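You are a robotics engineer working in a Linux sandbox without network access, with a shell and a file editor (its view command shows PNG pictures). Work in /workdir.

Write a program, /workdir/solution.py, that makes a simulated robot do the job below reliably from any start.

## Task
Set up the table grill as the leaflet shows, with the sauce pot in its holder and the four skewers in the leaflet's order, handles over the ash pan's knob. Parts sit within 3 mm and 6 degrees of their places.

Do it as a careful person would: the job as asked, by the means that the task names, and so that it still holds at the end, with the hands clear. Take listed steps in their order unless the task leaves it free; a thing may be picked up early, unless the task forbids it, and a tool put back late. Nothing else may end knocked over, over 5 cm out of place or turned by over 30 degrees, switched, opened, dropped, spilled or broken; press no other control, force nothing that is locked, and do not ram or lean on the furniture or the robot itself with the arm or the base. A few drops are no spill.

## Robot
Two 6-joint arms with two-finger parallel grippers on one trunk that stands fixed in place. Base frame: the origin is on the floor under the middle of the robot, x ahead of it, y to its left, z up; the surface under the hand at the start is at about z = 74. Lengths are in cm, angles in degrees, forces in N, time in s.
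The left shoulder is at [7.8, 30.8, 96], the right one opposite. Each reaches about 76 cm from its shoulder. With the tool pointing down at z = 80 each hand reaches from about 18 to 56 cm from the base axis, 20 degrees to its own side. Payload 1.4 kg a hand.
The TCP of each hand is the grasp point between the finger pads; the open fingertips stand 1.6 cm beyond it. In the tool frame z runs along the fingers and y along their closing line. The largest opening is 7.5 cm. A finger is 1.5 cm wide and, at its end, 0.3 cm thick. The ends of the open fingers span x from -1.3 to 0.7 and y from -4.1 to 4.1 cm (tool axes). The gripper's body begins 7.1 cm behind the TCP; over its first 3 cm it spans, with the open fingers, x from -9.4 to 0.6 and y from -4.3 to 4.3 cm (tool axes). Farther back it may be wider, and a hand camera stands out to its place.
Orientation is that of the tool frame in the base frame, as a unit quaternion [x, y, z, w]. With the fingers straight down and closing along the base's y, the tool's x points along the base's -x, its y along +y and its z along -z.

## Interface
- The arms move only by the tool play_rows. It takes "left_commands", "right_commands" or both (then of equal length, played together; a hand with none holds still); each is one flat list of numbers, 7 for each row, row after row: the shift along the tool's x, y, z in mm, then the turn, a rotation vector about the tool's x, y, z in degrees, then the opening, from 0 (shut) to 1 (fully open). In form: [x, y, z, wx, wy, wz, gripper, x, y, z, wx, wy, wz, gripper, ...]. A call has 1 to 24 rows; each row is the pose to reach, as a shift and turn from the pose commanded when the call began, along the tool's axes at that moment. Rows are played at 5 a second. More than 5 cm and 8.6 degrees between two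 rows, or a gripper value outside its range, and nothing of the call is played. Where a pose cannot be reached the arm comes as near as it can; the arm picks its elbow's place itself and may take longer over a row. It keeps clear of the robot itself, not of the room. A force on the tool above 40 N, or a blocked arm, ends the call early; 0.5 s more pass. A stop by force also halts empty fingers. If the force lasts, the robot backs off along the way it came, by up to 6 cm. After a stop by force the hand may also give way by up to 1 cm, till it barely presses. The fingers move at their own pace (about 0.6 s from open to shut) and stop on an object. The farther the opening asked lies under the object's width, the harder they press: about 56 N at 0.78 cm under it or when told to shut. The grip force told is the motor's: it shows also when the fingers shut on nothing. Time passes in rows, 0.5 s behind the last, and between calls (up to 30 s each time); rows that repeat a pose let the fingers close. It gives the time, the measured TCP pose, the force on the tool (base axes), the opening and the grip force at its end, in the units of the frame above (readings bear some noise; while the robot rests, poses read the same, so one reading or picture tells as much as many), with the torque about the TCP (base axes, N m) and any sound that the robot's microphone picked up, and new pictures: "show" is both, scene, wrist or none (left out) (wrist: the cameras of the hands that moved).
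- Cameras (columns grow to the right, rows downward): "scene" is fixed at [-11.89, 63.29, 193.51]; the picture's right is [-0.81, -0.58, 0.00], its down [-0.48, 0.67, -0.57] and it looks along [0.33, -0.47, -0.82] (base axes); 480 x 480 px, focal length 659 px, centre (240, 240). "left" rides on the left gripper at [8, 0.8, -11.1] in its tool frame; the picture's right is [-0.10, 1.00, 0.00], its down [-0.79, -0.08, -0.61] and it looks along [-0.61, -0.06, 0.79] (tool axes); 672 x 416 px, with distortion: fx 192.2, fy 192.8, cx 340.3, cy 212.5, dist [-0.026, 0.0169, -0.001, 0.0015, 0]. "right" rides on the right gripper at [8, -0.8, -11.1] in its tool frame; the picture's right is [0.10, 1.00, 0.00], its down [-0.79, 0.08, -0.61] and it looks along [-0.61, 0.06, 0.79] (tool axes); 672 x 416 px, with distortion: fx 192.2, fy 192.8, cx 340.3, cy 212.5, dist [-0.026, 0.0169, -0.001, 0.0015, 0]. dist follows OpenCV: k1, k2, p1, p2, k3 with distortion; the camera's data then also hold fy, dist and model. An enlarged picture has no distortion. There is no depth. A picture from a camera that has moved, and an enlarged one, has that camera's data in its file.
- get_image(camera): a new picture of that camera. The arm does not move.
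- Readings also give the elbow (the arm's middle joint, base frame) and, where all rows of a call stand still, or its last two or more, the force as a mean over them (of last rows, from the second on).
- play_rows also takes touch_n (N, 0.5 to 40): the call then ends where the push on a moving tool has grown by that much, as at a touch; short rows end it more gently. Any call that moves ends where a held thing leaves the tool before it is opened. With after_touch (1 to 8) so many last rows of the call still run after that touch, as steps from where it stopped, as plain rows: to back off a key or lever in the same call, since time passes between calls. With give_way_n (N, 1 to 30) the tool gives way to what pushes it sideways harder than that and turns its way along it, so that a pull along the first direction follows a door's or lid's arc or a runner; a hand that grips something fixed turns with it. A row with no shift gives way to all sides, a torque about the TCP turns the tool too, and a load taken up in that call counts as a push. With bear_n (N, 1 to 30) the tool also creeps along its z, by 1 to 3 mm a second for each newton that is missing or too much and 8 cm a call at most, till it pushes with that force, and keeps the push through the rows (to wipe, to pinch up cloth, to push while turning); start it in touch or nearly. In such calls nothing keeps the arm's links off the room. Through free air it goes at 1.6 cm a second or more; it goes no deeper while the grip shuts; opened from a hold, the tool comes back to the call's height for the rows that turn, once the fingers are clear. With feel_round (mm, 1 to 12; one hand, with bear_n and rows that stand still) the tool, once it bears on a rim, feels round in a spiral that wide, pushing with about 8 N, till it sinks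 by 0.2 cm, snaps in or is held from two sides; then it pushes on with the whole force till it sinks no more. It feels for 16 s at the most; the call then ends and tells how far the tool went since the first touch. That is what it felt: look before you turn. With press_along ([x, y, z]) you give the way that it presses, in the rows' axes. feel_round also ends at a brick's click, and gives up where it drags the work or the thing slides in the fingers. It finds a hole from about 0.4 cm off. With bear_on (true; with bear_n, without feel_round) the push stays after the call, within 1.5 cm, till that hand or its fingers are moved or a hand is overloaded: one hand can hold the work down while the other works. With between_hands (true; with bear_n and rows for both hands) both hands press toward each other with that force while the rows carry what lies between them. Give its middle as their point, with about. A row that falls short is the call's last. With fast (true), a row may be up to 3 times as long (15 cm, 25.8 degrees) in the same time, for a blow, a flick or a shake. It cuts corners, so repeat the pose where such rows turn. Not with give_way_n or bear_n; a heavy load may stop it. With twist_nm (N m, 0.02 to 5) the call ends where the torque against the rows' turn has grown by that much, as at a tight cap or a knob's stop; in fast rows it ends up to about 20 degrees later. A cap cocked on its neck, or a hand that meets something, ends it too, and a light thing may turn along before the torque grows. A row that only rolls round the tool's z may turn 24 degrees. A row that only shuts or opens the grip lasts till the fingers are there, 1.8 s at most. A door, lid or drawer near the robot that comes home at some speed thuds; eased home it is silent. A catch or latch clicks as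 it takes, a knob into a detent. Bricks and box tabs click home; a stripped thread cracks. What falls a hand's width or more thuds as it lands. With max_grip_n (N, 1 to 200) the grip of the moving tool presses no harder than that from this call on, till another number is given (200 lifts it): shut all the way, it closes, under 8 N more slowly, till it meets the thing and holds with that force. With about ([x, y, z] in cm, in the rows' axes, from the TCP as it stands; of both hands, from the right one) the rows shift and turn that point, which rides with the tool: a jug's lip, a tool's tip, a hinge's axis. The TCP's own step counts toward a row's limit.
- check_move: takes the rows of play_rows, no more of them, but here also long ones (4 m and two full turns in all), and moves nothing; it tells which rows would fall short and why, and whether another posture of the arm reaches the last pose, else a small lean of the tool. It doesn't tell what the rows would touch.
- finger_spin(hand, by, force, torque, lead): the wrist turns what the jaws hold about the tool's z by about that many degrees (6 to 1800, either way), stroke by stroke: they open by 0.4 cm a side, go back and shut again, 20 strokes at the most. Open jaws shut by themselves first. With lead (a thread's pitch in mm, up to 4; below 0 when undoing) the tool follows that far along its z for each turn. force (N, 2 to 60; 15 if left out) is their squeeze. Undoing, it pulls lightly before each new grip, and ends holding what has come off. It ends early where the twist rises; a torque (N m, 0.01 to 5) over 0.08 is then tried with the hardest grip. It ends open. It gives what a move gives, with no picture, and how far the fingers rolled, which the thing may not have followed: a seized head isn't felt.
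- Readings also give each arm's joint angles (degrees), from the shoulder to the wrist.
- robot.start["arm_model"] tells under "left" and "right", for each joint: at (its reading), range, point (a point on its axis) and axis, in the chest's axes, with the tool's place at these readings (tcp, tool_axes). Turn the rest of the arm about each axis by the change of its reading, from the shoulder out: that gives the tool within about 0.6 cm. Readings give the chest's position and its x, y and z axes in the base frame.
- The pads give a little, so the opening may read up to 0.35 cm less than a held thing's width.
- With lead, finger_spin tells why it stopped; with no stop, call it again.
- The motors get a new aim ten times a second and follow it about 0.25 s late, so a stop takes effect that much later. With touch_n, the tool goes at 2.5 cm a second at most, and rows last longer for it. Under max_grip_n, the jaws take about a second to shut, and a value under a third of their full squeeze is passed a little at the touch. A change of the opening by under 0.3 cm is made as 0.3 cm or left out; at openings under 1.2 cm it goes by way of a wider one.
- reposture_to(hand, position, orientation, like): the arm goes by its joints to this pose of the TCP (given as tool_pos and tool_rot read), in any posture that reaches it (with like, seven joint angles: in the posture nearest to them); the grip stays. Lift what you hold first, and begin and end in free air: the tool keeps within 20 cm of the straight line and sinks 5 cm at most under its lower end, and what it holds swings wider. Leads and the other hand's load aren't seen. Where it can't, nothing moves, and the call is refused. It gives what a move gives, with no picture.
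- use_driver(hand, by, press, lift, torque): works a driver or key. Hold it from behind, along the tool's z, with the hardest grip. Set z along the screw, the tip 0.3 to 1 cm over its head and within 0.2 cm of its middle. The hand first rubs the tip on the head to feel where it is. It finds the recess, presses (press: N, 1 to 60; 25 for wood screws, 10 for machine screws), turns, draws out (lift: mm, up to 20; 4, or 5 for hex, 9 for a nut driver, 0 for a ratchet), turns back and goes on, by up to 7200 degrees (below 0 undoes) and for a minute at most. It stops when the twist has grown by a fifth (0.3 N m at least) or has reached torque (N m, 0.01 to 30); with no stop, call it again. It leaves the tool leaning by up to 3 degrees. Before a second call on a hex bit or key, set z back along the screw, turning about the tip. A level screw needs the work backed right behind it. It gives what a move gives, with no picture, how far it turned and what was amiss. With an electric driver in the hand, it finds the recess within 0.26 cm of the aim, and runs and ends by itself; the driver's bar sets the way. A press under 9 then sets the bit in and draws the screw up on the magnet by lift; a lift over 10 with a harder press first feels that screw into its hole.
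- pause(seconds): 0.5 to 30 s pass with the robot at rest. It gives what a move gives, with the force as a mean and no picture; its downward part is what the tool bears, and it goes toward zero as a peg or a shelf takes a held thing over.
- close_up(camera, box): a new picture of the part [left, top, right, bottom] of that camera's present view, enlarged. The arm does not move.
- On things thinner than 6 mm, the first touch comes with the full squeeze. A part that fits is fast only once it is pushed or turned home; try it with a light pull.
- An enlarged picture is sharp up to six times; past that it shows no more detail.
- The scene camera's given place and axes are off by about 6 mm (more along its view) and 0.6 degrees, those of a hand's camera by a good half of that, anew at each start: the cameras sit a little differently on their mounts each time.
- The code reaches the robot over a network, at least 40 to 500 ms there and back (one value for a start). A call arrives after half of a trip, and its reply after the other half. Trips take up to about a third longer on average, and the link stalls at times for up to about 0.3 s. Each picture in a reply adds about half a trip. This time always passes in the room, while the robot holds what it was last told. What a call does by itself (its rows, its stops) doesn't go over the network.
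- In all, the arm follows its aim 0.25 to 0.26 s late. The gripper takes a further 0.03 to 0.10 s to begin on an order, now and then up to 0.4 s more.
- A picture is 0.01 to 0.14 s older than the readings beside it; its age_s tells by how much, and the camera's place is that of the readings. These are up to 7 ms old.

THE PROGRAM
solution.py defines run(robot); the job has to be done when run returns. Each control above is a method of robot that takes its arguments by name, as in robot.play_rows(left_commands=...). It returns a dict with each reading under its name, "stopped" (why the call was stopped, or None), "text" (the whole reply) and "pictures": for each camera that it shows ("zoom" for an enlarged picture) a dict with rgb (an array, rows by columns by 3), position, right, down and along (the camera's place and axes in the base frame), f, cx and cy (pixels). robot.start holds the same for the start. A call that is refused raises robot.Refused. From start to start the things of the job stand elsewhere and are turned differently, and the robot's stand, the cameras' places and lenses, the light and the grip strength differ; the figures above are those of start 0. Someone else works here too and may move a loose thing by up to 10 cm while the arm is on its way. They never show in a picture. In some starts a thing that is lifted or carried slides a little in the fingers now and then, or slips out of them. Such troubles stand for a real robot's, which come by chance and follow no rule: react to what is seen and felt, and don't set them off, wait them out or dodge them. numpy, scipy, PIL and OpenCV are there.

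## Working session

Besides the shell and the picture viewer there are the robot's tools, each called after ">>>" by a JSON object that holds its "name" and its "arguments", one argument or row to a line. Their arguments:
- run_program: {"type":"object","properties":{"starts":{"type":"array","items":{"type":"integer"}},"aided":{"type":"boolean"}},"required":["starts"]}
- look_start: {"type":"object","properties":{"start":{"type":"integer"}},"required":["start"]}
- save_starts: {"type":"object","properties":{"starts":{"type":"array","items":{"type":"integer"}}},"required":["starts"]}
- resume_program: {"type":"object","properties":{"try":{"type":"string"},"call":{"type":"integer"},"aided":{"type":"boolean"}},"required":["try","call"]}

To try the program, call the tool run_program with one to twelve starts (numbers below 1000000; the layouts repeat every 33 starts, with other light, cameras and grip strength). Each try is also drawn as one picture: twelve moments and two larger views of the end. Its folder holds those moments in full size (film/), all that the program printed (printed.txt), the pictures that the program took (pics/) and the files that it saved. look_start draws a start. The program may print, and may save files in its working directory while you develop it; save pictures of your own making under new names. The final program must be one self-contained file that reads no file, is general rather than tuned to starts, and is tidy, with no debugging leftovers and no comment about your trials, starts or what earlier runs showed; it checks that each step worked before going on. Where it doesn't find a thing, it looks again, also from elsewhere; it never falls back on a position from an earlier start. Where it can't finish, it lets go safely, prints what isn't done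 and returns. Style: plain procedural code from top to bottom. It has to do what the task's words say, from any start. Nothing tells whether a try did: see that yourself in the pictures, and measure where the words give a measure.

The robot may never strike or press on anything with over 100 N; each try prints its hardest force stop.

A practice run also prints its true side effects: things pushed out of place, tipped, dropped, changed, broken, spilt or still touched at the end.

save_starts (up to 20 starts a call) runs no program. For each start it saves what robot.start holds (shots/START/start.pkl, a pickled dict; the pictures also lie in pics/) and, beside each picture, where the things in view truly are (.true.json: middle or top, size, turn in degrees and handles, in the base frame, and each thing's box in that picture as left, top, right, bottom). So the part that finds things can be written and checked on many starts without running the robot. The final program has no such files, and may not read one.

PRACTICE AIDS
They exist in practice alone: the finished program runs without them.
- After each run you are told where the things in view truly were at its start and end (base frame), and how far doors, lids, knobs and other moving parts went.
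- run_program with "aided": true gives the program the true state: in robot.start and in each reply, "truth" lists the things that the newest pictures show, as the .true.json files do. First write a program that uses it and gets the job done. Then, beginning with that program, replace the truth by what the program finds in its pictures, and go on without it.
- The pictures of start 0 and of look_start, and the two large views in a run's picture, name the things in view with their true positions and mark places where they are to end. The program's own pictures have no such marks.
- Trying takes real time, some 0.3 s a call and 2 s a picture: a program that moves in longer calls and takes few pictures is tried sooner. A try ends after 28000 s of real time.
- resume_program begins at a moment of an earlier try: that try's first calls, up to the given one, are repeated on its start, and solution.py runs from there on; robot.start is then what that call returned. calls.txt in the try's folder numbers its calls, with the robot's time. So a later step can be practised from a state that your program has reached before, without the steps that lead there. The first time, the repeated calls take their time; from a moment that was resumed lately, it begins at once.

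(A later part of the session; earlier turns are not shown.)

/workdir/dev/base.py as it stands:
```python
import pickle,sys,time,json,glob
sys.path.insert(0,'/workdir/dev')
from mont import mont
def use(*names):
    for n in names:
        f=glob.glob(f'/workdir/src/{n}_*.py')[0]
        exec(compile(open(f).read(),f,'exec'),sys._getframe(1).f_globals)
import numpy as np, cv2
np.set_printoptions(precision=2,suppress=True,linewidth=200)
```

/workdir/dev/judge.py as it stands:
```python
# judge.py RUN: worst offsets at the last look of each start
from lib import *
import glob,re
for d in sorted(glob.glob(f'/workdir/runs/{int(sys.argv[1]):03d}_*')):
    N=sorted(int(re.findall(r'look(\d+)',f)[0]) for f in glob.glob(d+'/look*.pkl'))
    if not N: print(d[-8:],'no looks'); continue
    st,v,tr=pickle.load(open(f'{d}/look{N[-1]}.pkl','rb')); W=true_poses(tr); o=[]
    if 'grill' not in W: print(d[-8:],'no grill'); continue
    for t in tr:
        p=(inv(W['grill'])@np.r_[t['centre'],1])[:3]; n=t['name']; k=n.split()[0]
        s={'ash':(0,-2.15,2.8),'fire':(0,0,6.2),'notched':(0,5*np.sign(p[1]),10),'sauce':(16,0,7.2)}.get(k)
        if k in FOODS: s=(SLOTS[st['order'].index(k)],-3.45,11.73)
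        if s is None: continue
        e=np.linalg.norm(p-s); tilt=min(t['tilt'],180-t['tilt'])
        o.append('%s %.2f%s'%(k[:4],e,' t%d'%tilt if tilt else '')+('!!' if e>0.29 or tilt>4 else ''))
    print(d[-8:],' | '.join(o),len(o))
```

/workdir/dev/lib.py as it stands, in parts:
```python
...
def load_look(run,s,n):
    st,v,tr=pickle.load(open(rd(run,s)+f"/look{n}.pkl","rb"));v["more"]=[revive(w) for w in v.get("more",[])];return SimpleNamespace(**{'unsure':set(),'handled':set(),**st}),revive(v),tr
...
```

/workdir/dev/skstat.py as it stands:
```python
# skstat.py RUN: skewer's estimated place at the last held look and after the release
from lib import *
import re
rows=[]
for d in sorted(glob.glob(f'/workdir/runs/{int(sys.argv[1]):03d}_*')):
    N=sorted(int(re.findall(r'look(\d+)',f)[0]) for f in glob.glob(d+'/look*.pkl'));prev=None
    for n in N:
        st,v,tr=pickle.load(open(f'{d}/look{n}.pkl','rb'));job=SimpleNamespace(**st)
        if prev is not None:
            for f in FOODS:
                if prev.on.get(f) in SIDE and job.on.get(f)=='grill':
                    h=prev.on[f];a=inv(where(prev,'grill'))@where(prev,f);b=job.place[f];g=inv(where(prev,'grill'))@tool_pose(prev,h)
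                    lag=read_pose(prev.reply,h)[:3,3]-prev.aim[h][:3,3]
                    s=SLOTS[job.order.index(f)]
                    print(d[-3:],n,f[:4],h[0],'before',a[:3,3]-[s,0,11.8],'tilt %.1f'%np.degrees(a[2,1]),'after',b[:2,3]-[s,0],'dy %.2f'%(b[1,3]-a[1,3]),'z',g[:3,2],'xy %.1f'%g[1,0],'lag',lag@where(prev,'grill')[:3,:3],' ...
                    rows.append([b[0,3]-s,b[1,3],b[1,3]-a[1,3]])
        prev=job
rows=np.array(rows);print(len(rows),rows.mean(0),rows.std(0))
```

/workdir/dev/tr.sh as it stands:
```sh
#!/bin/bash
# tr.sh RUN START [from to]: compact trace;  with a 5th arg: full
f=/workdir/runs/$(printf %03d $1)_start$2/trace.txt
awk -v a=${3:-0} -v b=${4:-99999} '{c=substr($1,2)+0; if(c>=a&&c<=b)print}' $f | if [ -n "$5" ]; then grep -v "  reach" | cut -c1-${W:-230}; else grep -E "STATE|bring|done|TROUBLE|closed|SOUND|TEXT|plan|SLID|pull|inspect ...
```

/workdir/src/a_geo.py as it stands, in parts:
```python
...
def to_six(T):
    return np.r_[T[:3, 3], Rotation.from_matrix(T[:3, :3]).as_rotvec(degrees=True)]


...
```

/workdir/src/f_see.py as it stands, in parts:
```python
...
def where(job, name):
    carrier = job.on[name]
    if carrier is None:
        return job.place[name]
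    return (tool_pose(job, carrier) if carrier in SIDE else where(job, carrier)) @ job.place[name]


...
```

>>> {"name": "run_program", "arguments": {
  "starts": [99,100,101,102,103,104,105,106,107,108,111,113],
  "aided": true
}}

```text
start 99: the program ran to its end; ended at 2645 s after 1073 calls; force stops 0; side effects: tg pot on the floor; picture: runs/032_start99/film.png
truly, at the start (base frame, cm): table grill middle [45.3, -13.5, 78.6], turned -89.0 degrees; ash pan middle [34.4, 17.0, 75.4], turned -164.0 degrees; fire grate middle [65.2, 10.8, 75.6], turned 103.0 degrees; notched rail middle [35.1, 35.5, 77.4], turned 3.0 degrees; notched rail middle [35.3, 31.1, 77.4], turned 3.0 degrees; sausage skewer middle [42.1, -46.2, 77.3], turned -79.0 degrees; maize skewer middle [40.3, -36.7, 77.3], turned -79.0 degrees; pepper skewer middle [43.0, -50.9, 77.3], turned -79.0 degrees; cheese skewer middle [41.2, -41.4, 77.3], turned -79.0 degrees; sauce pot middle [28.0, -3.9, 76.2], turned 14.0 degrees; rail stand middle [35.2, 33.3, 75.0], turned -87.0 degrees; skewer rest middle [45.0, -43.2, 76.3], turned -79.0 degrees
truly, at the end (base frame, cm): table grill middle [39.8, -12.5, 78.6], turned -31.0 degrees; ash pan middle [36.2, -12.9, 76.8], turned -31.0 degrees; fire grate middle [37.1, -10.9, 80.2], turned -31.0 degrees; notched rail middle [34.6, -15.3, 84.0], turned -31.0 degrees; notched rail middle [39.7, -6.6, 84.0], turned -31.0 degrees; sausage skewer middle [42.1, -46.2, 77.3], turned -79.0 degrees; maize skewer middle [40.3, -36.7, 77.3], turned -79.0 degrees; pepper skewer middle [43.0, -50.9, 77.3], turned -79.0 degrees; cheese skewer middle [41.2, -41.4, 77.3], turned -79.0 degrees; sauce pot middle [15.6, 42.9,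 2.3], turned 14.0 degrees; skewer rest middle [45.0, -43.2, 76.3], turned -79.0 degrees; rail stand middle [35.0, 34.0, 75.0], turned -88.0 degrees; leaflet middle [70.2, -38.1, 87.3], turned -88.0 degrees
Setback: the fingers do not get round the ash pan
Setback: the pot is not seen where it was
Setback: the pot is not to be found
Setback: the pot is not to be found
Setback: the pot is not to be found
Setback: the pot is not to be found
Setback: the pot is not to be found
Setback: the pot is not to be found
Setback: the pot is not to be found
Setback: the pot is not to be found
Setback: the pot is not to be found
Setback: the pot is not to be found
Not in place: pot, sausage, maize, pepper, cheese

start 100: the program ran to its end; ended at 1397 s after 629 calls; force stops 0; side effects: none; picture: runs/032_start100/film.png
truly, at the start (base frame, cm): table grill middle [48.1, -8.3, 78.6], turned 6.0 degrees; ash pan middle [43.5, 12.2, 75.4], turned -78.0 degrees; fire grate middle [65.5, 13.6, 75.6], turned -171.0 degrees; notched rail middle [52.1, 32.6, 77.4], turned -12.0 degrees; notched rail middle [51.2, 28.3, 77.4], turned -12.0 degrees; sausage skewer middle [46.4, -53.2, 77.3], turned -92.0 degrees; maize skewer middle [46.7, -43.6, 77.3], turned -92.0 degrees; pepper skewer middle [46.3, -58.0, 77.3], turned -92.0 degrees; cheese skewer middle [46.6, -48.4, 77.3], turned -92.0 degrees; sauce pot middle [47.8, -20.9, 76.2], turned -95.0 degrees; rail stand middle [51.6, 30.4, 75.0], turned -102.0 degrees; skewer rest middle [49.9, -50.9, 76.3], turned -92.0 degrees
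truly, at the end (base frame, cm): table grill middle [47.2, -3.4, 78.6], turned -57.0 degrees; ash pan middle [43.7, -1.9, 76.8], turned -57.0 degrees; fire grate middle [45.6, -0.8, 80.2], turned 123.0 degrees; notched rail middle [49.7, 1.9, 84.0], turned -57.0 degrees; notched rail middle [41.4, -3.5, 84.0], turned -57.0 degrees; sausage skewer middle [38.7, 3.3, 85.7], turned -57.0 degrees; maize skewer middle [41.4, -0.8, 85.7], turned -57.0 degrees; pepper skewer middle [43.9, -4.7, 85.7], turned -57.0 degrees; cheese skewer middle [46.5, -8.7, 85.7], turned -57.0 degrees; sauce pot middle [54.2, -14.3, 81.2], turned -77.0 degrees; skewer rest middle [49.9, -50.9, 76.3], turned -92.0 degrees; rail stand middle [51.2, 30.5, 75.0], turned -102.0 degrees
Setback: the right arm was stopped: stopped in row 12 (right hand): the held thing left the tool; the commanded pose is now the measured one
The grill is set up.

start 101: the program ran to its end; ended at 1248 s after 601 calls; force stops 0; side effects: none; picture: runs/032_start101/film.png
truly, at the start (base frame, cm): table grill middle [53.3, -22.7, 78.6], turned 4.0 degrees; ash pan middle [44.7, 9.1, 75.4], turned -75.0 degrees; fire grate middle [70.0, 7.5, 75.6], turned -160.0 degrees; notched rail middle [48.7, 28.9, 77.4], turned -8.0 degrees; notched rail middle [48.0, 24.5, 77.4], turned -8.0 degrees; sausage skewer middle [46.5, -60.6, 77.3], turned -98.0 degrees; maize skewer middle [47.8, -51.1, 77.3], turned -98.0 degrees; pepper skewer middle [45.8, -65.3, 77.3], turned -98.0 degrees; cheese skewer middle [47.1, -55.8, 77.3], turned -98.0 degrees; sauce pot middle [52.3, -38.8, 76.2], turned -128.0 degrees; rail stand middle [48.3, 26.7, 75.0], turned -98.0 degrees; skewer rest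 middle [50.2, -58.7, 76.3], turned -98.0 degrees
truly, at the end (base frame, cm): table grill middle [47.2, -17.8, 78.6], turned -77.0 degrees; ash pan middle [44.4, -15.1, 76.8], turned -77.0 degrees; fire grate middle [46.5, -14.8, 80.2], turned 103.0 degrees; notched rail middle [51.5, -13.7, 84.0], turned -77.0 degrees; notched rail middle [41.8, -16.0, 84.0], turned -77.0 degrees; sausage skewer middle [41.7, -8.6, 85.7], turned -78.0 degrees; maize skewer middle [42.7, -13.2, 85.7], turned -77.0 degrees; pepper skewer middle [43.8, -17.9, 85.7], turned -77.0 degrees; cheese skewer middle [44.8, -22.6, 85.7], turned -77.0 degrees; sauce pot middle [50.2, -30.4, 81.2], turned -136.0 degrees; rail stand middle [47.3, 26.8, 75.0], turned -98.0 degrees; skewer rest middle [50.2, -58.7, 76.3], turned -98.0 degrees
Setback: the maize is not seen where it was
The grill is set up.

start 102: the program ran to its end; ended at 1354 s after 566 calls; force stops 0; side effects: none; picture: runs/032_start102/film.png
truly, at the start (base frame, cm): table grill middle [45.7, -3.5, 78.6], turned 178.0 degrees; ash pan middle [34.6, 27.5, 75.4], turned 179.0 degrees; fire grate middle [55.8, 25.7, 75.6], turned 9.0 degrees; notched rail middle [40.7, 46.9, 77.4], turned 6.0 degrees; notched rail middle [41.1, 42.5, 77.4], turned 6.0 degrees; sausage skewer middle [40.4, -38.2, 77.3], turned -121.0 degrees; maize skewer middle [45.3, -30.0, 77.3], turned -121.0 degrees; pepper skewer middle [37.9, -42.4, 77.3], turned -121.0 degrees; cheese skewer middle [42.8, -34.1, 77.3], turned -121.0 degrees; sauce pot middle [38.6, 10.3, 76.2], turned 7.0 degrees; rail stand middle [40.9, 44.7, 75.0], turned -84.0 degrees; skewer rest middle [44.6, -37.9, 76.3], turned -121.0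 degrees
truly, at the end (base frame, cm): table grill middle [46.1, -10.1, 78.6], turned -60.0 degrees; ash pan middle [42.7, -8.4, 76.8], turned -60.0 degrees; fire grate middle [44.6, -7.5, 80.2], turned -60.0 degrees; notched rail middle [48.9, -5.0, 84.0], turned -60.0 degrees; notched rail middle [40.2, -9.8, 84.0], turned -60.0 degrees; sausage skewer middle [38.0, -2.8, 85.7], turned -60.0 degrees; maize skewer middle [40.4, -7.0, 85.7], turned -60.0 degrees; pepper skewer middle [42.7, -11.2, 85.7], turned -60.0 degrees; cheese skewer middle [45.1, -15.3, 85.7], turned -60.0 degrees; sauce pot middle [52.4, -21.3, 81.2], turned -12.0 degrees; rail stand middle [40.6, 44.5, 75.0], turned -84.0 degrees; skewer rest middle [44.6, -37.9, 76.3], turned -121.0 degrees
The grill is set up.

start 103: the program ran to its end; ended at 1488 s after 657 calls; force stops 0; side effects: none; picture: runs/032_start103/film.png
truly, at the start (base frame, cm): table grill middle [50.6, -23.6, 78.6], turned 82.0 degrees; ash pan middle [42.8, 4.4, 75.4], turned -80.0 degrees; fire grate middle [64.3, 3.1, 75.6], turned -9.0 degrees; notched rail middle [50.0, 23.5, 77.4], turned 0.0 degrees; notched rail middle [50.1, 19.1, 77.4], turned 0.0 degrees; sausage skewer middle [38.4, -57.4, 77.3], turned -88.0 degrees; maize skewer middle [38.0, -47.8, 77.3], turned -88.0 degrees; pepper skewer middle [38.5, -62.2, 77.3], turned -88.0 degrees; cheese skewer middle [38.2, -52.6, 77.3], turned -88.0 degrees; sauce pot middle [37.7, -15.6, 76.2], turned 89.0 degrees; rail stand middle [50.0, 21.3, 75.0], turned -90.0 degrees; skewer rest middle [41.7, -54.8, 76.3], turned -88.0 degrees
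truly, at the end (base frame, cm): table grill middle [48.4, -21.5, 78.6], turned -59.0 degrees; ash pan middle [45.1, -20.1, 76.8], turned -59.0 degrees; fire grate middle [46.9, -18.9, 80.2], turned -59.0 degrees; notched rail middle [51.1, -16.4, 84.0], turned -59.0 degrees; notched rail middle [42.5, -21.5, 84.0], turned -59.0 degrees; sausage skewer middle [40.3, -14.5, 85.7], turned -59.0 degrees; maize skewer middle [42.6, -18.6, 85.7], turned -59.0 degrees; pepper skewer middle [45.0, -22.7, 85.7], turned -59.0 degrees; cheese skewer middle [47.5, -26.8, 85.7], turned -59.0 degrees; sauce pot middle [55.2, -32.6, 81.2], turned -143.0 degrees; skewer rest middle [41.7, -54.8, 76.3], turned -88.0 degrees; rail stand middle [48.5, 21.4, 75.0], turned -90.0 degrees
The grill is set up.

start 104: the program ran to its end; ended at 1348 s after 613 calls; force stops 0; side effects: none; picture: runs/032_start104/film.png
truly, at the start (base frame, cm): table grill middle [43.3, -11.4, 78.6], turned -92.0 degrees; ash pan middle [39.9, 16.4, 75.4], turned -96.0 degrees; fire grate middle [62.8, 14.6, 75.6], turned -168.0 degrees; notched rail middle [41.7, 34.4, 77.4], turned -7.0 degrees; notched rail middle [41.2, 30.1, 77.4], turned -7.0 degrees; sausage skewer middle [40.5, -49.4, 77.3], turned -72.0 degrees; maize skewer middle [37.5, -40.3, 77.3], turned -72.0 degrees; pepper skewer middle [42.0, -53.9, 77.3], turned -72.0 degrees; cheese skewer middle [39.0, -44.8, 77.3], turned -72.0 degrees; sauce pot middle [30.0, -12.0, 76.2], turned -90.0 degrees; rail stand middle [41.5, 32.2, 75.0], turned -97.0 degrees; skewer rest middle [43.0, -46.0, 76.3], turned -72.0 degrees
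truly, at the end (base frame, cm): table grill middle [48.5, -12.1, 78.6], turned -73.0 degrees; ash pan middle [45.5, -9.6, 76.8], turned -73.0 degrees; fire grate middle [47.6, -9.2, 80.2], turned 107.0 degrees; notched rail middle [52.4, -7.7, 84.0], turned -73.0 degrees; notched rail middle [42.9, -10.6, 84.0], turned -73.0 degrees; sausage skewer middle [42.3, -3.3, 85.7], turned -73.0 degrees; maize skewer middle [43.6, -7.9, 85.7], turned -73.0 degrees; pepper skewer middle [45.1, -12.4, 85.7], turned -73.0 degrees; cheese skewer middle [46.5, -17.1, 85.7], turned -73.0 degrees; sauce pot middle [52.4, -24.4, 81.2], turned 92.0 degrees; rail stand middle [40.7, 32.3, 75.0], turned -97.0 degrees; skewer rest middle [43.0, -46.0, 76.3], turned -72.0 degrees; leaflet middle [66.3, -40.8, 87.3], turned -94.0 degrees
Setback: the left arm was stopped: stopped in row 7 (left hand): the held thing left the tool; the commanded pose is now the measured one
Setback: the ash pan is not seen where it was
Setback: the left arm was stopped: stopped in row 8 (left hand): the held thing left the tool; the commanded pose is now the measured one
The grill is set up.

start 105: the program ran to its end; ended at 1522 s after 688 calls; force stops 0; side effects: none; picture: runs/032_start105/film.png
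truly, at the start (base frame, cm): table grill middle [47.8, -9.2, 78.6], turned 2.0 degrees; ash pan middle [34.6, 7.9, 75.4], turned -90.0 degrees; fire grate middle [61.6, 14.6, 75.6], turned 54.0 degrees; notched rail middle [41.9, 39.7, 77.4], turned 2.0 degrees; notched rail middle [42.1, 35.3, 77.4], turned 2.0 degrees; sausage skewer middle [36.3, -49.1, 77.3], turned -80.0 degrees; maize skewer middle [34.6, -39.6, 77.3], turned -80.0 degrees; pepper skewer middle [37.1, -53.8, 77.3], turned -80.0 degrees; cheese skewer middle [35.5, -44.3, 77.3], turned -80.0 degrees; sauce pot middle [38.7, -28.7, 76.2], turned -17.0 degrees; rail stand middle [42.0, 37.5, 75.0], turned -88.0 degrees; skewer rest middle [39.3, -46.1, 76.3], turned -80.0 degrees
truly, at the end (base frame, cm): table grill middle [46.8, -4.7, 78.6], turned -58.0 degrees; ash pan middle [43.3, -3.2, 76.8], turned -58.0 degrees; fire grate middle [45.3, -2.0, 80.2], turned 122.0 degrees; notched rail middle [49.4, 0.5, 84.0], turned -58.0 degrees; notched rail middle [40.9, -4.7, 84.0], turned -58.0 degrees; sausage skewer middle [38.5, 2.2, 85.7], turned -58.0 degrees; maize skewer middle [40.9, -1.9, 85.7], turned -58.0 degrees; pepper skewer middle [43.5, -5.8, 85.7], turned -58.0 degrees; cheese skewer middle [46.0, -10.1, 85.7], turned -58.0 degrees; sauce pot middle [53.7, -15.6, 81.2], turned -39.0 degrees; skewer rest middle [39.3, -46.1, 76.3], turned -80.0 degrees; rail stand middle [41.6, 37.4, 75.0], turned -88.0 degrees; leaflet middle [70.5, -41.0, 87.3], turned -84.0 degrees
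Setback: the left arm was stopped: stopped in row 12 (left hand): the held thing left the tool; the commanded pose is now the measured one
Setback: the grate does not go into its place
Setback: the pepper is not seen where it was
The grill is set up.

start 106: the program ran to its end; ended at 1586 s after 690 calls; force stops 0; side effects: none; picture: runs/032_start106/film.png
truly, at the start (base frame, cm): table grill middle [56.6, -8.4, 78.6], turned 83.0 degrees; ash pan middle [43.1, 18.3, 75.4], turned -90.0 degrees; fire grate middle [61.3, 21.2, 75.6], turned -106.0 degrees; notched rail middle [52.6, 43.4, 77.4], turned 0.0 degrees; notched rail middle [52.6, 39.0, 77.4], turned 0.0 degrees; sausage skewer middle [45.1, -43.3, 77.3], turned -87.0 degrees; maize skewer middle [44.5, -33.7, 77.3], turned -87.0 degrees; pepper skewer middle [45.4, -48.1, 77.3], turned -87.0 degrees; cheese skewer middle [44.8, -38.5, 77.3], turned -87.0 degrees; sauce pot middle [34.9, -7.8, 76.2], turned 171.0 degrees; skewer rest middle [48.4, -40.7, 76.3], turned -87.0 degrees; rail stand middle [52.6, 41.2, 75.0], turned -90.0 degrees
truly, at the end (base frame, cm): table grill middle [44.7, -10.7, 78.6], turned -81.0 degrees; ash pan middle [42.1, -7.8, 76.8], turned -81.0 degrees; fire grate middle [44.4, -7.7, 80.2], turned -81.0 degrees; notched rail middle [49.2, -7.0, 84.0], turned -81.0 degrees; notched rail middle [39.4, -8.5, 84.0], turned -81.0 degrees; sausage skewer middle [39.8, -1.1, 85.7], turned -82.0 degrees; maize skewer middle [40.5, -5.8, 85.7], turned -81.0 degrees; pepper skewer middle [41.2, -10.5, 85.7], turned -81.0 degrees; cheese skewer middle [41.9, -15.3, 85.7], turned -81.0 degrees; sauce pot middle [46.8, -23.4, 81.2], turned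 -98.0 degrees; skewer rest middle [48.4, -40.7, 76.3], turned -87.0 degrees; rail stand middle [52.1, 41.2, 75.0], turned -90.0 degrees
The grill is set up.

start 107: the program ran to its end; ended at 1398 s after 681 calls; force stops 0; side effects: none; picture: runs/032_start107/film.png
truly, at the start (base frame, cm): table grill middle [42.5, -9.1, 78.6], turned 175.0 degrees; ash pan middle [33.9, 11.8, 75.4], turned -177.0 degrees; fire grate middle [57.6, 15.4, 75.6], turned -157.0 degrees; notched rail middle [50.5, 36.4, 77.4], turned 10.0 degrees; notched rail middle [51.3, 32.1, 77.4], turned 10.0 degrees; sausage skewer middle [45.3, -47.1, 77.3], turned -102.0 degrees; maize skewer middle [47.3, -37.7, 77.3], turned -102.0 degrees; pepper skewer middle [44.3, -51.8, 77.3], turned -102.0 degrees; cheese skewer middle [46.3, -42.4, 77.3], turned -102.0 degrees; sauce pot middle [38.6, -28.0, 76.2], turned 153.0 degrees; skewer rest middle [49.2, -45.5, 76.3], turned -102.0 degrees; rail stand middle [50.9, 34.3, 75.0], turned -80.0 degrees; leaflet middle [70.7, -34.0, 87.3], turned -91.0 degrees
truly, at the end (base frame, cm): table grill middle [43.6, -14.8, 78.6], turned -46.0 degrees; ash pan middle [40.1, -14.2, 76.8], turned -46.0 degrees; fire grate middle [41.6, -12.6, 80.2], turned 134.0 degrees; notched rail middle [45.0, -9.1, 84.0], turned -46.0 degrees; notched rail middle [37.8, -16.1, 84.0], turned -46.0 degrees; sausage skewer middle [33.8, -9.8, 85.7], turned -46.0 degrees; maize skewer middle [37.4, -13.3, 85.7], turned -46.0 degrees; pepper skewer middle [40.7, -16.7, 85.7], turned -46.0 degrees; cheese skewer middle [43.9, -20.2, 85.7], turned -46.0 degrees; sauce pot middle [52.7, -24.1, 81.2], turned -90.0 degrees; skewer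 rest middle [49.2, -45.5, 76.3], turned -102.0 degrees; rail stand middle [50.0, 34.3, 75.0], turned -80.0 degrees
The grill is set up.

start 108: the program ran to its end; ended at 1407 s after 584 calls; force stops 0; side effects: none; picture: runs/032_start108/film.png
truly, at the start (base frame, cm): table grill middle [51.0, -17.9, 78.6], turned -19.0 degrees; ash pan middle [39.5, 9.4, 75.4], turned 98.0 degrees; fire grate middle [63.4, 5.4, 75.6], turned 5.0 degrees; notched rail middle [57.1, 30.3, 77.4], turned -6.0 degrees; notched rail middle [56.6, 25.9, 77.4], turned -6.0 degrees; sausage skewer middle [52.0, -46.0, 77.3], turned -118.0 degrees; maize skewer middle [56.5, -37.5, 77.3], turned -118.0 degrees; pepper skewer middle [49.8, -50.2, 77.3], turned -118.0 degrees; cheese skewer middle [54.3, -41.7, 77.3], turned -118.0 degrees; sauce pot middle [38.7, -33.5, 76.2], turned 99.0 degrees; rail stand middle [56.9, 28.1, 75.0], turned -96.0 degrees; skewer rest middle [56.2, -45.4, 76.3], turned -118.0 degrees
truly, at the end (base frame, cm): table grill middle [45.9, -12.1, 78.6], turned -61.0 degrees; ash pan middle [42.5, -10.5, 76.8], turned -61.0 degrees; fire grate middle [44.4, -9.5, 80.2], turned -61.0 degrees; notched rail middle [48.8, -7.0, 84.0], turned -61.0 degrees; notched rail middle [40.1, -11.9, 84.0], turned -61.0 degrees; sausage skewer middle [38.0, -4.8, 85.8], turned -61.0 degrees; maize skewer middle [40.3, -9.0, 85.8], turned -61.0 degrees; pepper skewer middle [42.5, -13.3, 85.8], turned -61.0 degrees; cheese skewer middle [44.7, -17.5, 85.7], turned -61.0 degrees; sauce pot middle [52.3, -23.4, 81.2], turned 74.0 degrees; skewer rest middle [56.2, -45.4, 76.3], turned -118.0 degrees; rail stand middle [55.8, 28.1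, 75.0], turned -96.0 degrees
Setback: the second rail is not seen where it was
The grill is set up.

start 111: the program ran to its end; ended at 2176 s after 986 calls; force stops 1, the hardest at 40 N; side effects: none; picture: runs/032_start111/film.png
truly, at the start (base frame, cm): table grill middle [43.7, -4.9, 78.6], turned 168.0 degrees; ash pan middle [37.9, 27.3, 75.4], turned -8.0 degrees; fire grate middle [60.9, 15.9, 75.6], turned -6.0 degrees; notched rail middle [44.4, 45.2, 77.4], turned 6.0 degrees; notched rail middle [44.8, 40.8, 77.4], turned 6.0 degrees; sausage skewer middle [45.7, -33.8, 77.3], turned -94.0 degrees; maize skewer middle [40.8, -44.7, 75.4], turned 83.0 degrees; pepper skewer middle [45.4, -38.6, 77.3], turned -94.0 degrees; cheese skewer middle [46.1, -29.0, 77.3], turned -94.0 degrees; sauce pot middle [43.2, 9.5, 76.2], turned 85.0 degrees; rail stand middle [44.6, 43.0, 75.0], turned -84.0 degrees; skewer rest middle [49.3, -31.7, 76.3], turned -94.0 degrees
truly, at the end (base frame, cm): table grill middle [48.0, -3.2, 78.6], turned -71.0 degrees; ash pan middle [44.9, -0.8, 76.8], turned -71.0 degrees; fire grate middle [47.0, -0.3, 80.2], turned -71.0 degrees; notched rail middle [42.3, -2.0, 84.0], turned -71.0 degrees; notched rail middle [51.8, 1.3, 84.0], turned -71.0 degrees; sausage skewer middle [41.5, 5.5, 85.7], turned -71.0 degrees; maize skewer middle [43.1, 0.9, 85.7], turned -72.0 degrees; pepper skewer middle [44.6, -3.7, 85.7], turned -71.0 degrees; cheese skewer middle [46.2, -8.3, 85.7], turned -71.0 degrees; sauce pot middle [52.4, -15.3, 81.2], turned -27.0 degrees; rail stand middle [43.8, 43.1, 75.0], turned -84.0 degrees; skewer rest middle [49.3, -31.7, 76.3], turned -94.0 degrees
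Setback: the right arm was stopped: stopped in row 10 (right hand): the held thing left the tool; the commanded pose is now the measured one
Setback: the sausage cannot be brought to its place
Setback: the right arm was stopped: stopped in row 11 (right hand): the force on the tool passed its limit at 40 N (the readings are from after the stop); the commanded pose is now the measured one
Setback: the pepper is not seen where it was
The grill is set up.

start 113: the program ran to its end; ended at 1391 s after 646 calls; force stops 0; side effects: none; picture: runs/032_start113/film.png
truly, at the start (base frame, cm): table grill middle [57.9, -12.0, 78.6], turned 89.0 degrees; ash pan middle [51.3, 19.7, 75.4], turned -74.0 degrees; fire grate middle [76.7, 15.3, 75.6], turned 87.0 degrees; notched rail middle [53.5, 38.1, 77.4], turned -4.0 degrees; notched rail middle [53.2, 33.7, 77.4], turned -4.0 degrees; sausage skewer middle [43.3, -45.6, 77.3], turned -80.0 degrees; maize skewer middle [41.6, -36.1, 77.3], turned -80.0 degrees; pepper skewer middle [44.1, -50.3, 77.3], turned -80.0 degrees; cheese skewer middle [42.4, -40.8, 77.3], turned -80.0 degrees; sauce pot middle [45.4, -17.7, 76.2], turned -29.0 degrees; rail stand middle [53.4, 35.9, 75.0], turned -94.0 degrees; skewer rest middle [46.2, -42.6, 76.3], turned -80.0 degrees
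truly, at the end (base frame, cm): table grill middle [46.4, -9.8, 78.6], turned -87.0 degrees; ash pan middle [44.1, -6.6, 76.8], turned -87.0 degrees; fire grate middle [46.4, -6.7, 80.2], turned 93.0 degrees; notched rail middle [51.3, -6.5, 84.0], turned -87.0 degrees; notched rail middle [41.3, -7.0, 84.0], turned -87.0 degrees; sausage skewer middle [42.5, 0.3, 85.7], turned -87.0 degrees; maize skewer middle [42.7, -4.5, 85.7], turned -87.0 degrees; pepper skewer middle [42.9, -9.3, 85.7], turned -87.0 degrees; cheese skewer middle [43.1, -14.1, 85.7], turned -87.0 degrees; sauce pot middle [47.2, -22.6, 81.2], turned 18.0 degrees; skewer rest middle [46.2, -42.6, 76.3], turned -80.0 degrees; rail stand middle [52.4, 35.8, 75.0], turned -94.0 degrees
The grill is set up.
```

```bash
cd /workdir/dev && ./py judge.py 32; ./py skstat.py 32 | tail -1; ./tr.sh 32 99 | head -60
```

```text
start100 ash 0.12 | fire 0.07 | notc 0.04 | notc 0.09 | saus 0.04 | maiz 0.11 | pepp 0.07 | chee 0.09 | sauc 0.07 9
start101 ash 0.21 | fire 0.03 | notc 0.11 | notc 0.16 | saus 0.17 | maiz 0.11 | pepp 0.12 | chee 0.05 | sauc 0.09 9
start102 ash 0.13 | fire 0.05 | notc 0.04 | notc 0.16 | saus 0.15 | maiz 0.11 | pepp 0.11 | chee 0.15 | sauc 0.18 9
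start103 ash 0.16 | fire 0.07 | notc 0.09 | notc 0.06 | saus 0.14 | maiz 0.05 | pepp 0.11 | chee 0.09 | sauc 0.13 9
start104 ash 0.22 | fire 0.02 | notc 0.02 | notc 0.09 | saus 0.10 | maiz 0.03 | pepp 0.13 | chee 0.09 | sauc 0.14 9
start105 ash 0.08 | fire 0.16 | notc 0.04 | notc 0.08 | saus 0.07 | maiz 0.09 | pepp 0.18 | chee 0.10 | sauc 0.09 9
start106 ash 0.22 | fire 0.18 | notc 0.10 | notc 0.12 | saus 0.12 | maiz 0.09 | pepp 0.10 | chee 0.06 | sauc 0.12 9
start107 ash 0.19 | fire 0.12 | notc 0.08 | notc 0.09 | saus 0.20 | maiz 0.08 | pepp 0.05 | chee 0.11 | sauc 0.11 9
start108 ash 0.05 | fire 0.07 | notc 0.01 t1 | notc 0.07 | saus 0.11 | maiz 0.09 | pepp 0.14 | chee 0.22 | sauc 0.12 9
start111 ash 0.23 | fire 0.02 | notc 0.06 | notc 0.07 | saus 0.17 | maiz 0.16 | pepp 0.08 | chee 0.13 | sauc 0.23 9
start113 ash 0.27 | fire 0.17 | notc 0.07 | notc 0.06 | saus 0.10 | maiz 0.06 | pepp 0.05 | chee 0.08 | sauc 0.18 9
_start99 ash 0.18 | fire 0.09 | notc 0.09 | notc 0.07 | saus 39.17!! | maiz 26.41!! | pepp 37.17!! | chee 25.26!! | sauc 106.41 t86!! 9
52 [ 0.01 -0.   -0.  ] [0.06 0.1  0.13]
[24 50 123] STATE ash pan
[24 50 203] plan 9 [32.38 -6.07 74.    0.    0.   -8.6 ] [('pot', 'left'), ('ash pan', 'left')]
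[40 123 247] closed pot 4.80 [ 0.   -0.09  0.15  0.15  0.18 -0.06]
[50 146 274]   SLID pot [0.4  0.51 0.45 0.39] [ -0.95   0.01   1.08  -0.02 -14.79  -0.01]
[56 159 291] TEXT ['heard: thud, thud']
[74 202 326] TROUBLE the fingers do not get round the ash pan
[76 209 330] STATE ash pan
[83 226 345] STATE ash pan
[83 226 349] plan 7 [ 36.43  -9.92  74.     0.     0.   -29.25] []
[103 279 386] closed grill 0.42 [ 0.06 -0.03  0.04  0.08  0.32  0.22]
[123 324 437] done ash pan None
[123 324 437] STATE ash pan
[123 324 440] plan 1 [ 36.24 -10.29  74.     0.     0.   -31.01] []
[123 324 440] bring ash pan 15.62 left 10 False
[144 386 487] closed ash pan 2.75 [-0.06 -0.05  0.07  0.06 -0.12  0.08]
[163 436 533] done ash pan None
[163 436 533] STATE ash pan
[163 436 535] plan 1 [ 36.26 -10.37  74.     0.     0.   -31.48] []
[163 436 535] bring ash pan 1.10 right 1 True
[184 495 577] closed ash pan 3.55 [ 0.06 -0.   -0.01  0.04  0.03  0.06]
[220 563 657] done ash pan [ 0.04 -3.73  0.    0.08]
[220 563 657] STATE ash pan
[241 603 692] done ash pan [-0.01  0.    0.01  0.15]
[241 603 692] STATE ash pan
[241 603 692] STATE grate
[241 603 693] bring grate 3.45 left 17 True
[258 651 729] closed grate 3.98 [-0.01  0.05  0.08  0.09 -0.13  0.07]
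[302 741 843] done grate [-0.05  0.04  0.09  0.22]
[302 741 843] STATE grate
[302 741 843] STATE first rail
[302 741 843] bring first rail 0.93 left 20 True
[314 768 866] closed first rail 0.28 [-0.09 -0.14 -0.1   0.09 -0.19  0.13]
[362 866 1007] done first rail [-0.06  0.03  0.01  0.63]
[362 866 1007] STATE first rail
[362 866 1007] STATE second rail
[362 866 1007] bring second rail 2.65 left 20 True
[374 892 1028] closed second rail 0.28 [ 0.11 -0.04  0.09  0.01  0.25  0.21]
[431 1013 1210] done second rail [-0.05  0.27  0.08  6.02]
[431 1013 1210] STATE second rail
[451 1068 1252] closed second rail 0.28 [-0.11 -0.04  0.09 -2.64 -0.11  0.02]
[462 1091 1283] done second rail [0.12 0.13 0.07 2.55]
[462 1091 1283] STATE second rail
[462 1091 1283] STATE pot
[462 1091 1284] bring pot 0.00 right 0 True
[467 1103 1294] TROUBLE the pot is not seen where it was
[469 1111 1299] STATE pot
[531 1268 1431] TROUBLE the pot is not to be found
[531 1268 1431] STATE pot
[591 1419 1559] TROUBLE the pot is not to be found
[591 1419 1559] STATE pot
[651 1568 1682] TROUBLE the pot is not to be found
[651 1568 1682] STATE pot
[711 1717 1799] TROUBLE the pot is not to be found
[711 1717 1799] STATE pot
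[771 1866 1928] TROUBLE the pot is not to be found
[771 1866 1928] STATE pot
[831 2016 2055] TROUBLE the pot is not to be found
[831 2016 2055] STATE pot
[891 2170 2185] TROUBLE the pot is not to be found
[891 2170 2185] STATE pot
```

View /workdir/runs/032_start99/film.png

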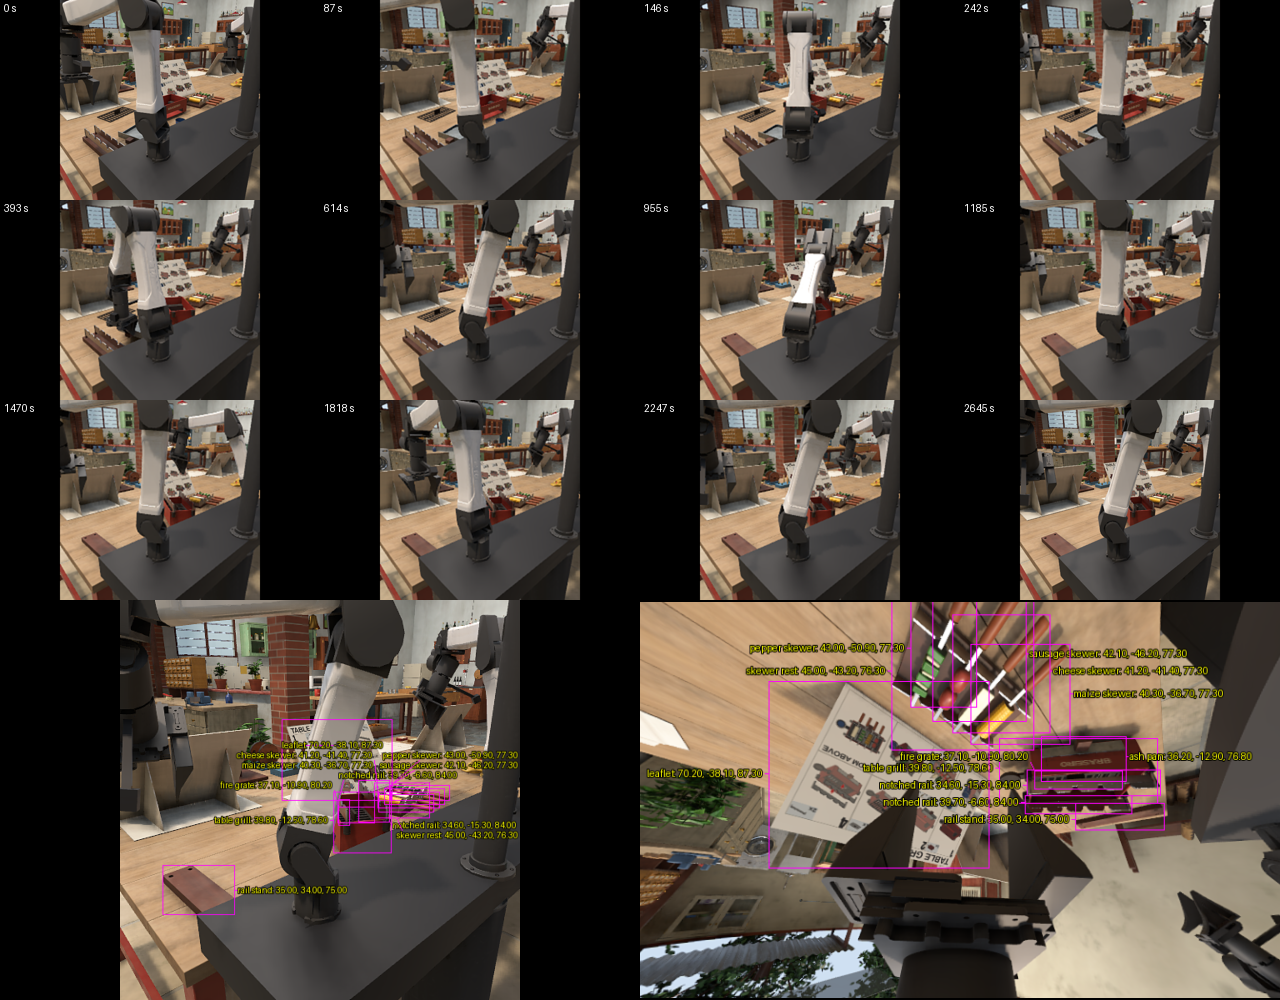

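```bash
cd /workdir/dev && W=200 ./tr.sh 32 99 24 76 f; grep -E "^ *(4[0-9]|5[0-9])[ :.]" ../runs/032_start99/calls.txt | cut -c1-200 | head -22; cat show2.py
```

```text
[24 50 38] mount right [-0.12  0.1  -0.05 -0.   -0.    0.  ] {'tips': (np.float64(0.4843990949578114), np.float64(4733.776206328551))}
[24 50 44]   locate grill share 0.82 colour 0.76 length 3589 [ 42.72 -10.59  74.  ] -92
[24 50 44]   locate grill share 0.34 colour 0.79 length 3969 [ 44.49 -16.81  74.  ] -85
[24 50 44]   locate grill share 0.66 colour 0.74 length 4211 [ 42.69 -10.58  74.  ] 89
[24 50 45]   locate grill share 0.66 colour 0.74 length 4211 [ 42.69 -10.58  74.  ] 89
[24 50 53]   locate grill share 0.79 colour 0.64 length 5052 [47.12 -9.64 74.  ] -90
[24 50 53]   locate grill share 0.71 colour 0.63 length 4253 [47.27 -9.84 74.  ] 90
[24 50 53]   locate grill share 0.50 colour 0.59 length 4573 [48.59 -6.94 74.  ] -94
[24 50 53]   locate grill share 0.71 colour 0.63 length 4249 [47.2  -9.75 74.  ] 91
[24 50 54]   register 0 0.83 [-0.02 -0.1  -0.13 -0.05  0.07 -0.14]
[24 50 54]   register 0 0.86 [-0.69  0.   -0.47  0.73  1.3  -0.35]
[24 50 65]   locate ash pan share 0.74 colour 0.66 length 6286 [32.16 21.77 74.  ] -164
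[24 50 65]   locate ash pan share 0.55 colour 0.67 length 6308 [35.62  9.77 74.  ] 17
[24 50 65]   locate ash pan share 0.45 colour 0.65 length 5726 [29.39 15.98 74.  ] -73
[24 50 73]   locate rail stand share 0.76 colour 0.56 length 2862 [34.1  33.71 74.  ] 3
[24 50 74]   locate rail stand share 0.76 colour 0.59 length 2862 [34.11 33.75 74.  ] -177
[24 50 74]   locate rail stand share 0.57 colour 0.51 length 3041 [37.81 33.96 74.  ] 3
[24 50 84]   locate skewer rest share 0.62 colour 0.31 length 6210 [ 44.27 -42.51  74.  ] 101
[24 50 85]   locate skewer rest share 0.62 colour 0.34 length 6219 [ 44.2  -42.55  74.  ] -79
[24 50 85]   locate skewer rest share 0.41 colour 0.26 length 6240 [ 43.07 -37.56  74.  ] -77
[24 50 93]   locate grate share 0.80 colour 0.69 length 7482 [64.05 11.41 74.  ] 103
[24 50 94]   locate grate share 0.64 colour 0.58 length 7818 [63.78 13.42 74.  ] 103
[24 50 94]   locate grate share 0.53 colour 0.48 length 8370 [63.3  15.17 74.  ] 103
[24 50 100]   locate pot share 0.84 colour 0.73 length 684 [26.9  -3.58 74.  ] -8
[24 50 100]   locate pot share 0.84 colour 0.73 length 678 [26.92 -3.53 74.  ] 16
[24 50 100]   locate pot share 0.28 colour 0.67 length 205 [87.65 26.1  74.  ] 4
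[24 50 106]   locate leaflet share 0.82 colour 0.78 length 1288 [ 70.39 -37.96  74.  ] -88
[24 50 107]   legible (np.float64(0.8945587732505383), ('sausage', 'maize', 'pepper', 'cheese'))
[24 50 107]   locate leaflet share 0.49 colour 0.74 length 1360 [ 69.83 -34.47  74.  ] -87
[24 50 107]   legible (np.float64(0.8952627769192897), ('sausage', 'maize', 'pepper', 'cheese'))
[24 50 107]   locate leaflet share 0.68 colour 0.75 length 1272 [ 70.41 -39.75  74.  ] -87
[24 50 108]   legible (np.float64(0.8892004916877485), ('sausage', 'maize', 'pepper', 'cheese'))
[24 50 109]   locate first rail share 0.78 colour 0.50 length 1779 [33.87 35.94 74.44] -177
[24 50 110]   locate first rail share 0.78 colour 0.50 length 2078 [34.1  31.49 74.45] -177
[24 50 111]   locate second rail share 0.84 colour 0.50 length 1656 [33.89 35.92 74.44] -177
[24 50 113]   locate sausage share 0.73 colour 0.74 length 1532 [ 44.75 -45.3   77.32] -79
[24 50 114]   locate sausage share 0.59 colour 0.00 length 1641 [ 44.74 -45.33  77.32] 101
[24 50 116]   locate maize share 0.83 colour 0.78 length 1834 [ 42.94 -35.81  77.31] -79
[24 50 116]   locate maize share 0.67 colour 0.00 length 2143 [ 43.02 -35.78  77.3 ] 101
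[24 50 119]   locate pepper share 0.70 colour 0.72 length 2357 [ 45.64 -49.98  77.35] -79
[24 50 119]   locate pepper share 0.62 colour 0.00 length 2407 [ 45.59 -49.93  77.35] 101
[24 50 121]   locate cheese share 0.87 colour 0.72 length 1799 [ 43.89 -40.57  77.32] -79
[24 50 122]   locate cheese share 0.73 colour 0.00 length 1990 [ 43.91 -40.6   77.32] 101
[24 50 123] order 0.88 ('sausage', 'maize', 'pepper', 'cheese')
[24 50 123] STATE ash pan
[24 50 203] plan 9 [32.38 -6.07 74.    0.    0.   -8.6 ] [('pot', 'left'), ('ash pan', 'left')]
[32 105 234]   register 0 0.78 [-0.78 -1.31  1.46 -0.62  1.24  0.69]
[32 105 234] look 1 l corr 1.85 1.9 *pot 0.77/1222 
[35 111 238] look 2 l corr 0.11 0.3 ash p 0.44/259 *pot 0.77/1328 leafl 0.47/221 
[35 111 238] home pot None 3.60 [0.34 0.03]
[39 119 245] look 3 l corr 0.06 0.1 *pot 0.72/1623 
[39 119 245] home pot None 0 [0.09 0.17]
[40 123 247] closed pot 4.80 [ 0.   -0.09  0.15  0.15  0.18 -0.06]
[47 140 266]   register 3 0.65 [-0.23  0.04 -0.14  1.32 -1.58 -1.15]
[47 140 266] look 4 l corr 0.31 2.2 ash p 0.49/1705 skewe 0.42/794 *pot 0.44/1250 peppe 0.35/310 
[50 146 274]   SLID pot [0.4  0.51 0.45 0.39] [ -0.95   0.01   1.08  -0.02 -14.79  -0.01]
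[50 146 274] look 5 l corr 0.11 0.2 ash p 0.49/1771 skewe 0.48/815 *pot 0.59/992 secon 0.46/301 peppe 0.35/229 
[50 146 274] home None pot 1.20 [1.13 1.78]
[54 154 285] look 6 l corr 0.27 0.6 ash p 0.41/1883 *pot 0.54/992 
[54 154 285] home None pot 1.20 [0.23 0.1 ]
[56 159 291] TEXT ['heard: thud, thud']
[61 168 299]   register 3 0.68 [-0.04 -0.07  0.07  0.   -0.04 -0.04]
[61 168 299] look 7 l corr 0.17 0.2 ash p 0.40/1479 skewe 0.47/599 *pot 0.05/1056 first 0.49/1075 
[61 168 299]   locate pot share 0.00 colour 0.00 length 0 [ 44.64 -25.93  78.99] -89
[61 168 299]   locate pot share 0.00 colour 0.00 length 0 [ 44.64 -25.93  78.99] -59
[61 168 299]   locate pot share 0.92 colour 0.00 length 121 [24.12  2.   74.  ] 5
[61 168 299]   locate pot share 0.91 colour 0.00 length 97 [24.52  1.16 74.  ] -9
[61 168 299]   locate pot share 0.00 colour 0.00 length 0 [27.4 -4.7 74. ] 8
[66 183 309]   register 0 0.70 [-1.08  0.36 -0.31  0.75 -1.09 -0.66]
[66 183 309] look 8 l corr 1.11 1.1 *ash p 0.67/5796 first 0.45/640 
[69 188 314] look 9 l corr 0.08 0.2 *ash p 0.62/6171 first 0.50/580 
[69 188 314] home ash pan None 3.60 [0.29 0.03]
[74 202 326] look 10 l corr 0.27 0.2 *ash p 0.63/6636 secon 0.47/235 
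[74 202 326] home ash pan None 0 [0.75 1.31]
[74 202 326] TROUBLE the fingers do not get round the ash pan
[76 209 330] STATE ash pan
40 122.6 s play_rows
41 128.0 s play_rows
42 129.5 s play_rows
43 135.0 s play_rows
44 135.8 s play_rows
45 139.5 s play_rows
46 139.6 s get_image
47 139.8 s close_up
48 146.1 s play_rows
49 146.2 s get_image
50 146.5 s close_up
51 152.4 s play_rows
52 154.3 s play_rows
53 154.4 s get_image
54 154.6 s close_up
55 159.2 s play_rows
56 160.7 s play_rows
57 166.3 s play_rows
58 167.2 s play_rows
59 168.4 s play_rows
from lib import *
run,s=sys.argv[1:3];ims=[];lab=[]
for n in sys.argv[3:]:
    job,v,tr=load_look(run,int(s),n.rstrip('rw'));k=0 if 'w' in n else 1
    ims.append(v['pictures'][k]['rgb'][::-1,::-1,::-1] if 'r' in n else draw(job,v)[k][::-1,::-1]);lab.append(n)
mont(ims,2,'/workdir/view/a.png',1,lab)
```

```bash
cd /workdir/dev && ./py show2.py 32 99 4w 4 5r 5 6r 7w; cat > /tmp/a.py <<'E'
from lib import *
for n in range(3,8):
    job,v,tr=load_look(32,99,n)
    t=[t for t in tr if 'pot' in t['name']]
    print(n,to_six(where(job,'pot')),t and (t[0]['centre'],t[0]['tilt']), to_six(v['tool']),job.reply['left_opening'],job.reply['left_gripper_force'],job.table)
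E
./py /tmp/a.py
```

```text
3 [27.25 -3.35 74.02 -0.    0.01 -8.  ] ([28.0, -3.9, 76.2], 0) [ 27.34  -3.32  77.57 100.6  148.99   0.03] 6.8 0.0 (np.float64(18.40317387998099), np.float64(72.17183318085699), np.float64(-57.247202105357516), np.float64(39.75130825445446))
4 [21.89 10.3  80.13 -2.1  -0.44 52.98] ([22.9, 10.4, 82.3], 2) [ 21.76  10.4   83.66  10.91 178.06  -2.44] 4.75 14.6 (np.float64(18.40317387998099), np.float64(72.17183318085699), np.float64(-57.247202105357516), np.float64(39.75130825445446))
5 [ 22.98  10.04  74.24  -8.48 -12.84  51.8 ] ([22.2, 10.3, 77.4], 1) [ 21.08  10.28  78.73  12.38 179.31   0.12] 4.75 15.3 (np.float64(18.40317387998099), np.float64(72.17183318085699), np.float64(-57.247202105357516), np.float64(39.75130825445446))
6 [21.2  10.15 75.12 -0.49 -0.05 51.97] ([21.3, 10.2, 78.7], 15) [  20.51   10.26   79.97  -11.7  -165.33   -0.87] 4.75 15.2 (np.float64(18.40317387998099), np.float64(72.17183318085699), np.float64(-57.247202105357516), np.float64(39.75130825445446))
7 [21.4  10.25 74.    0.    0.   52.  ] ([15.6, 42.9, 2.3], 86) [  20.24   10.59   82.89  -11.3  -164.54   -2.04] 7.5 0.1 (np.float64(18.40317387998099), np.float64(72.17183318085699), np.float64(-57.247202105357516), np.float64(39.75130825445446))
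```

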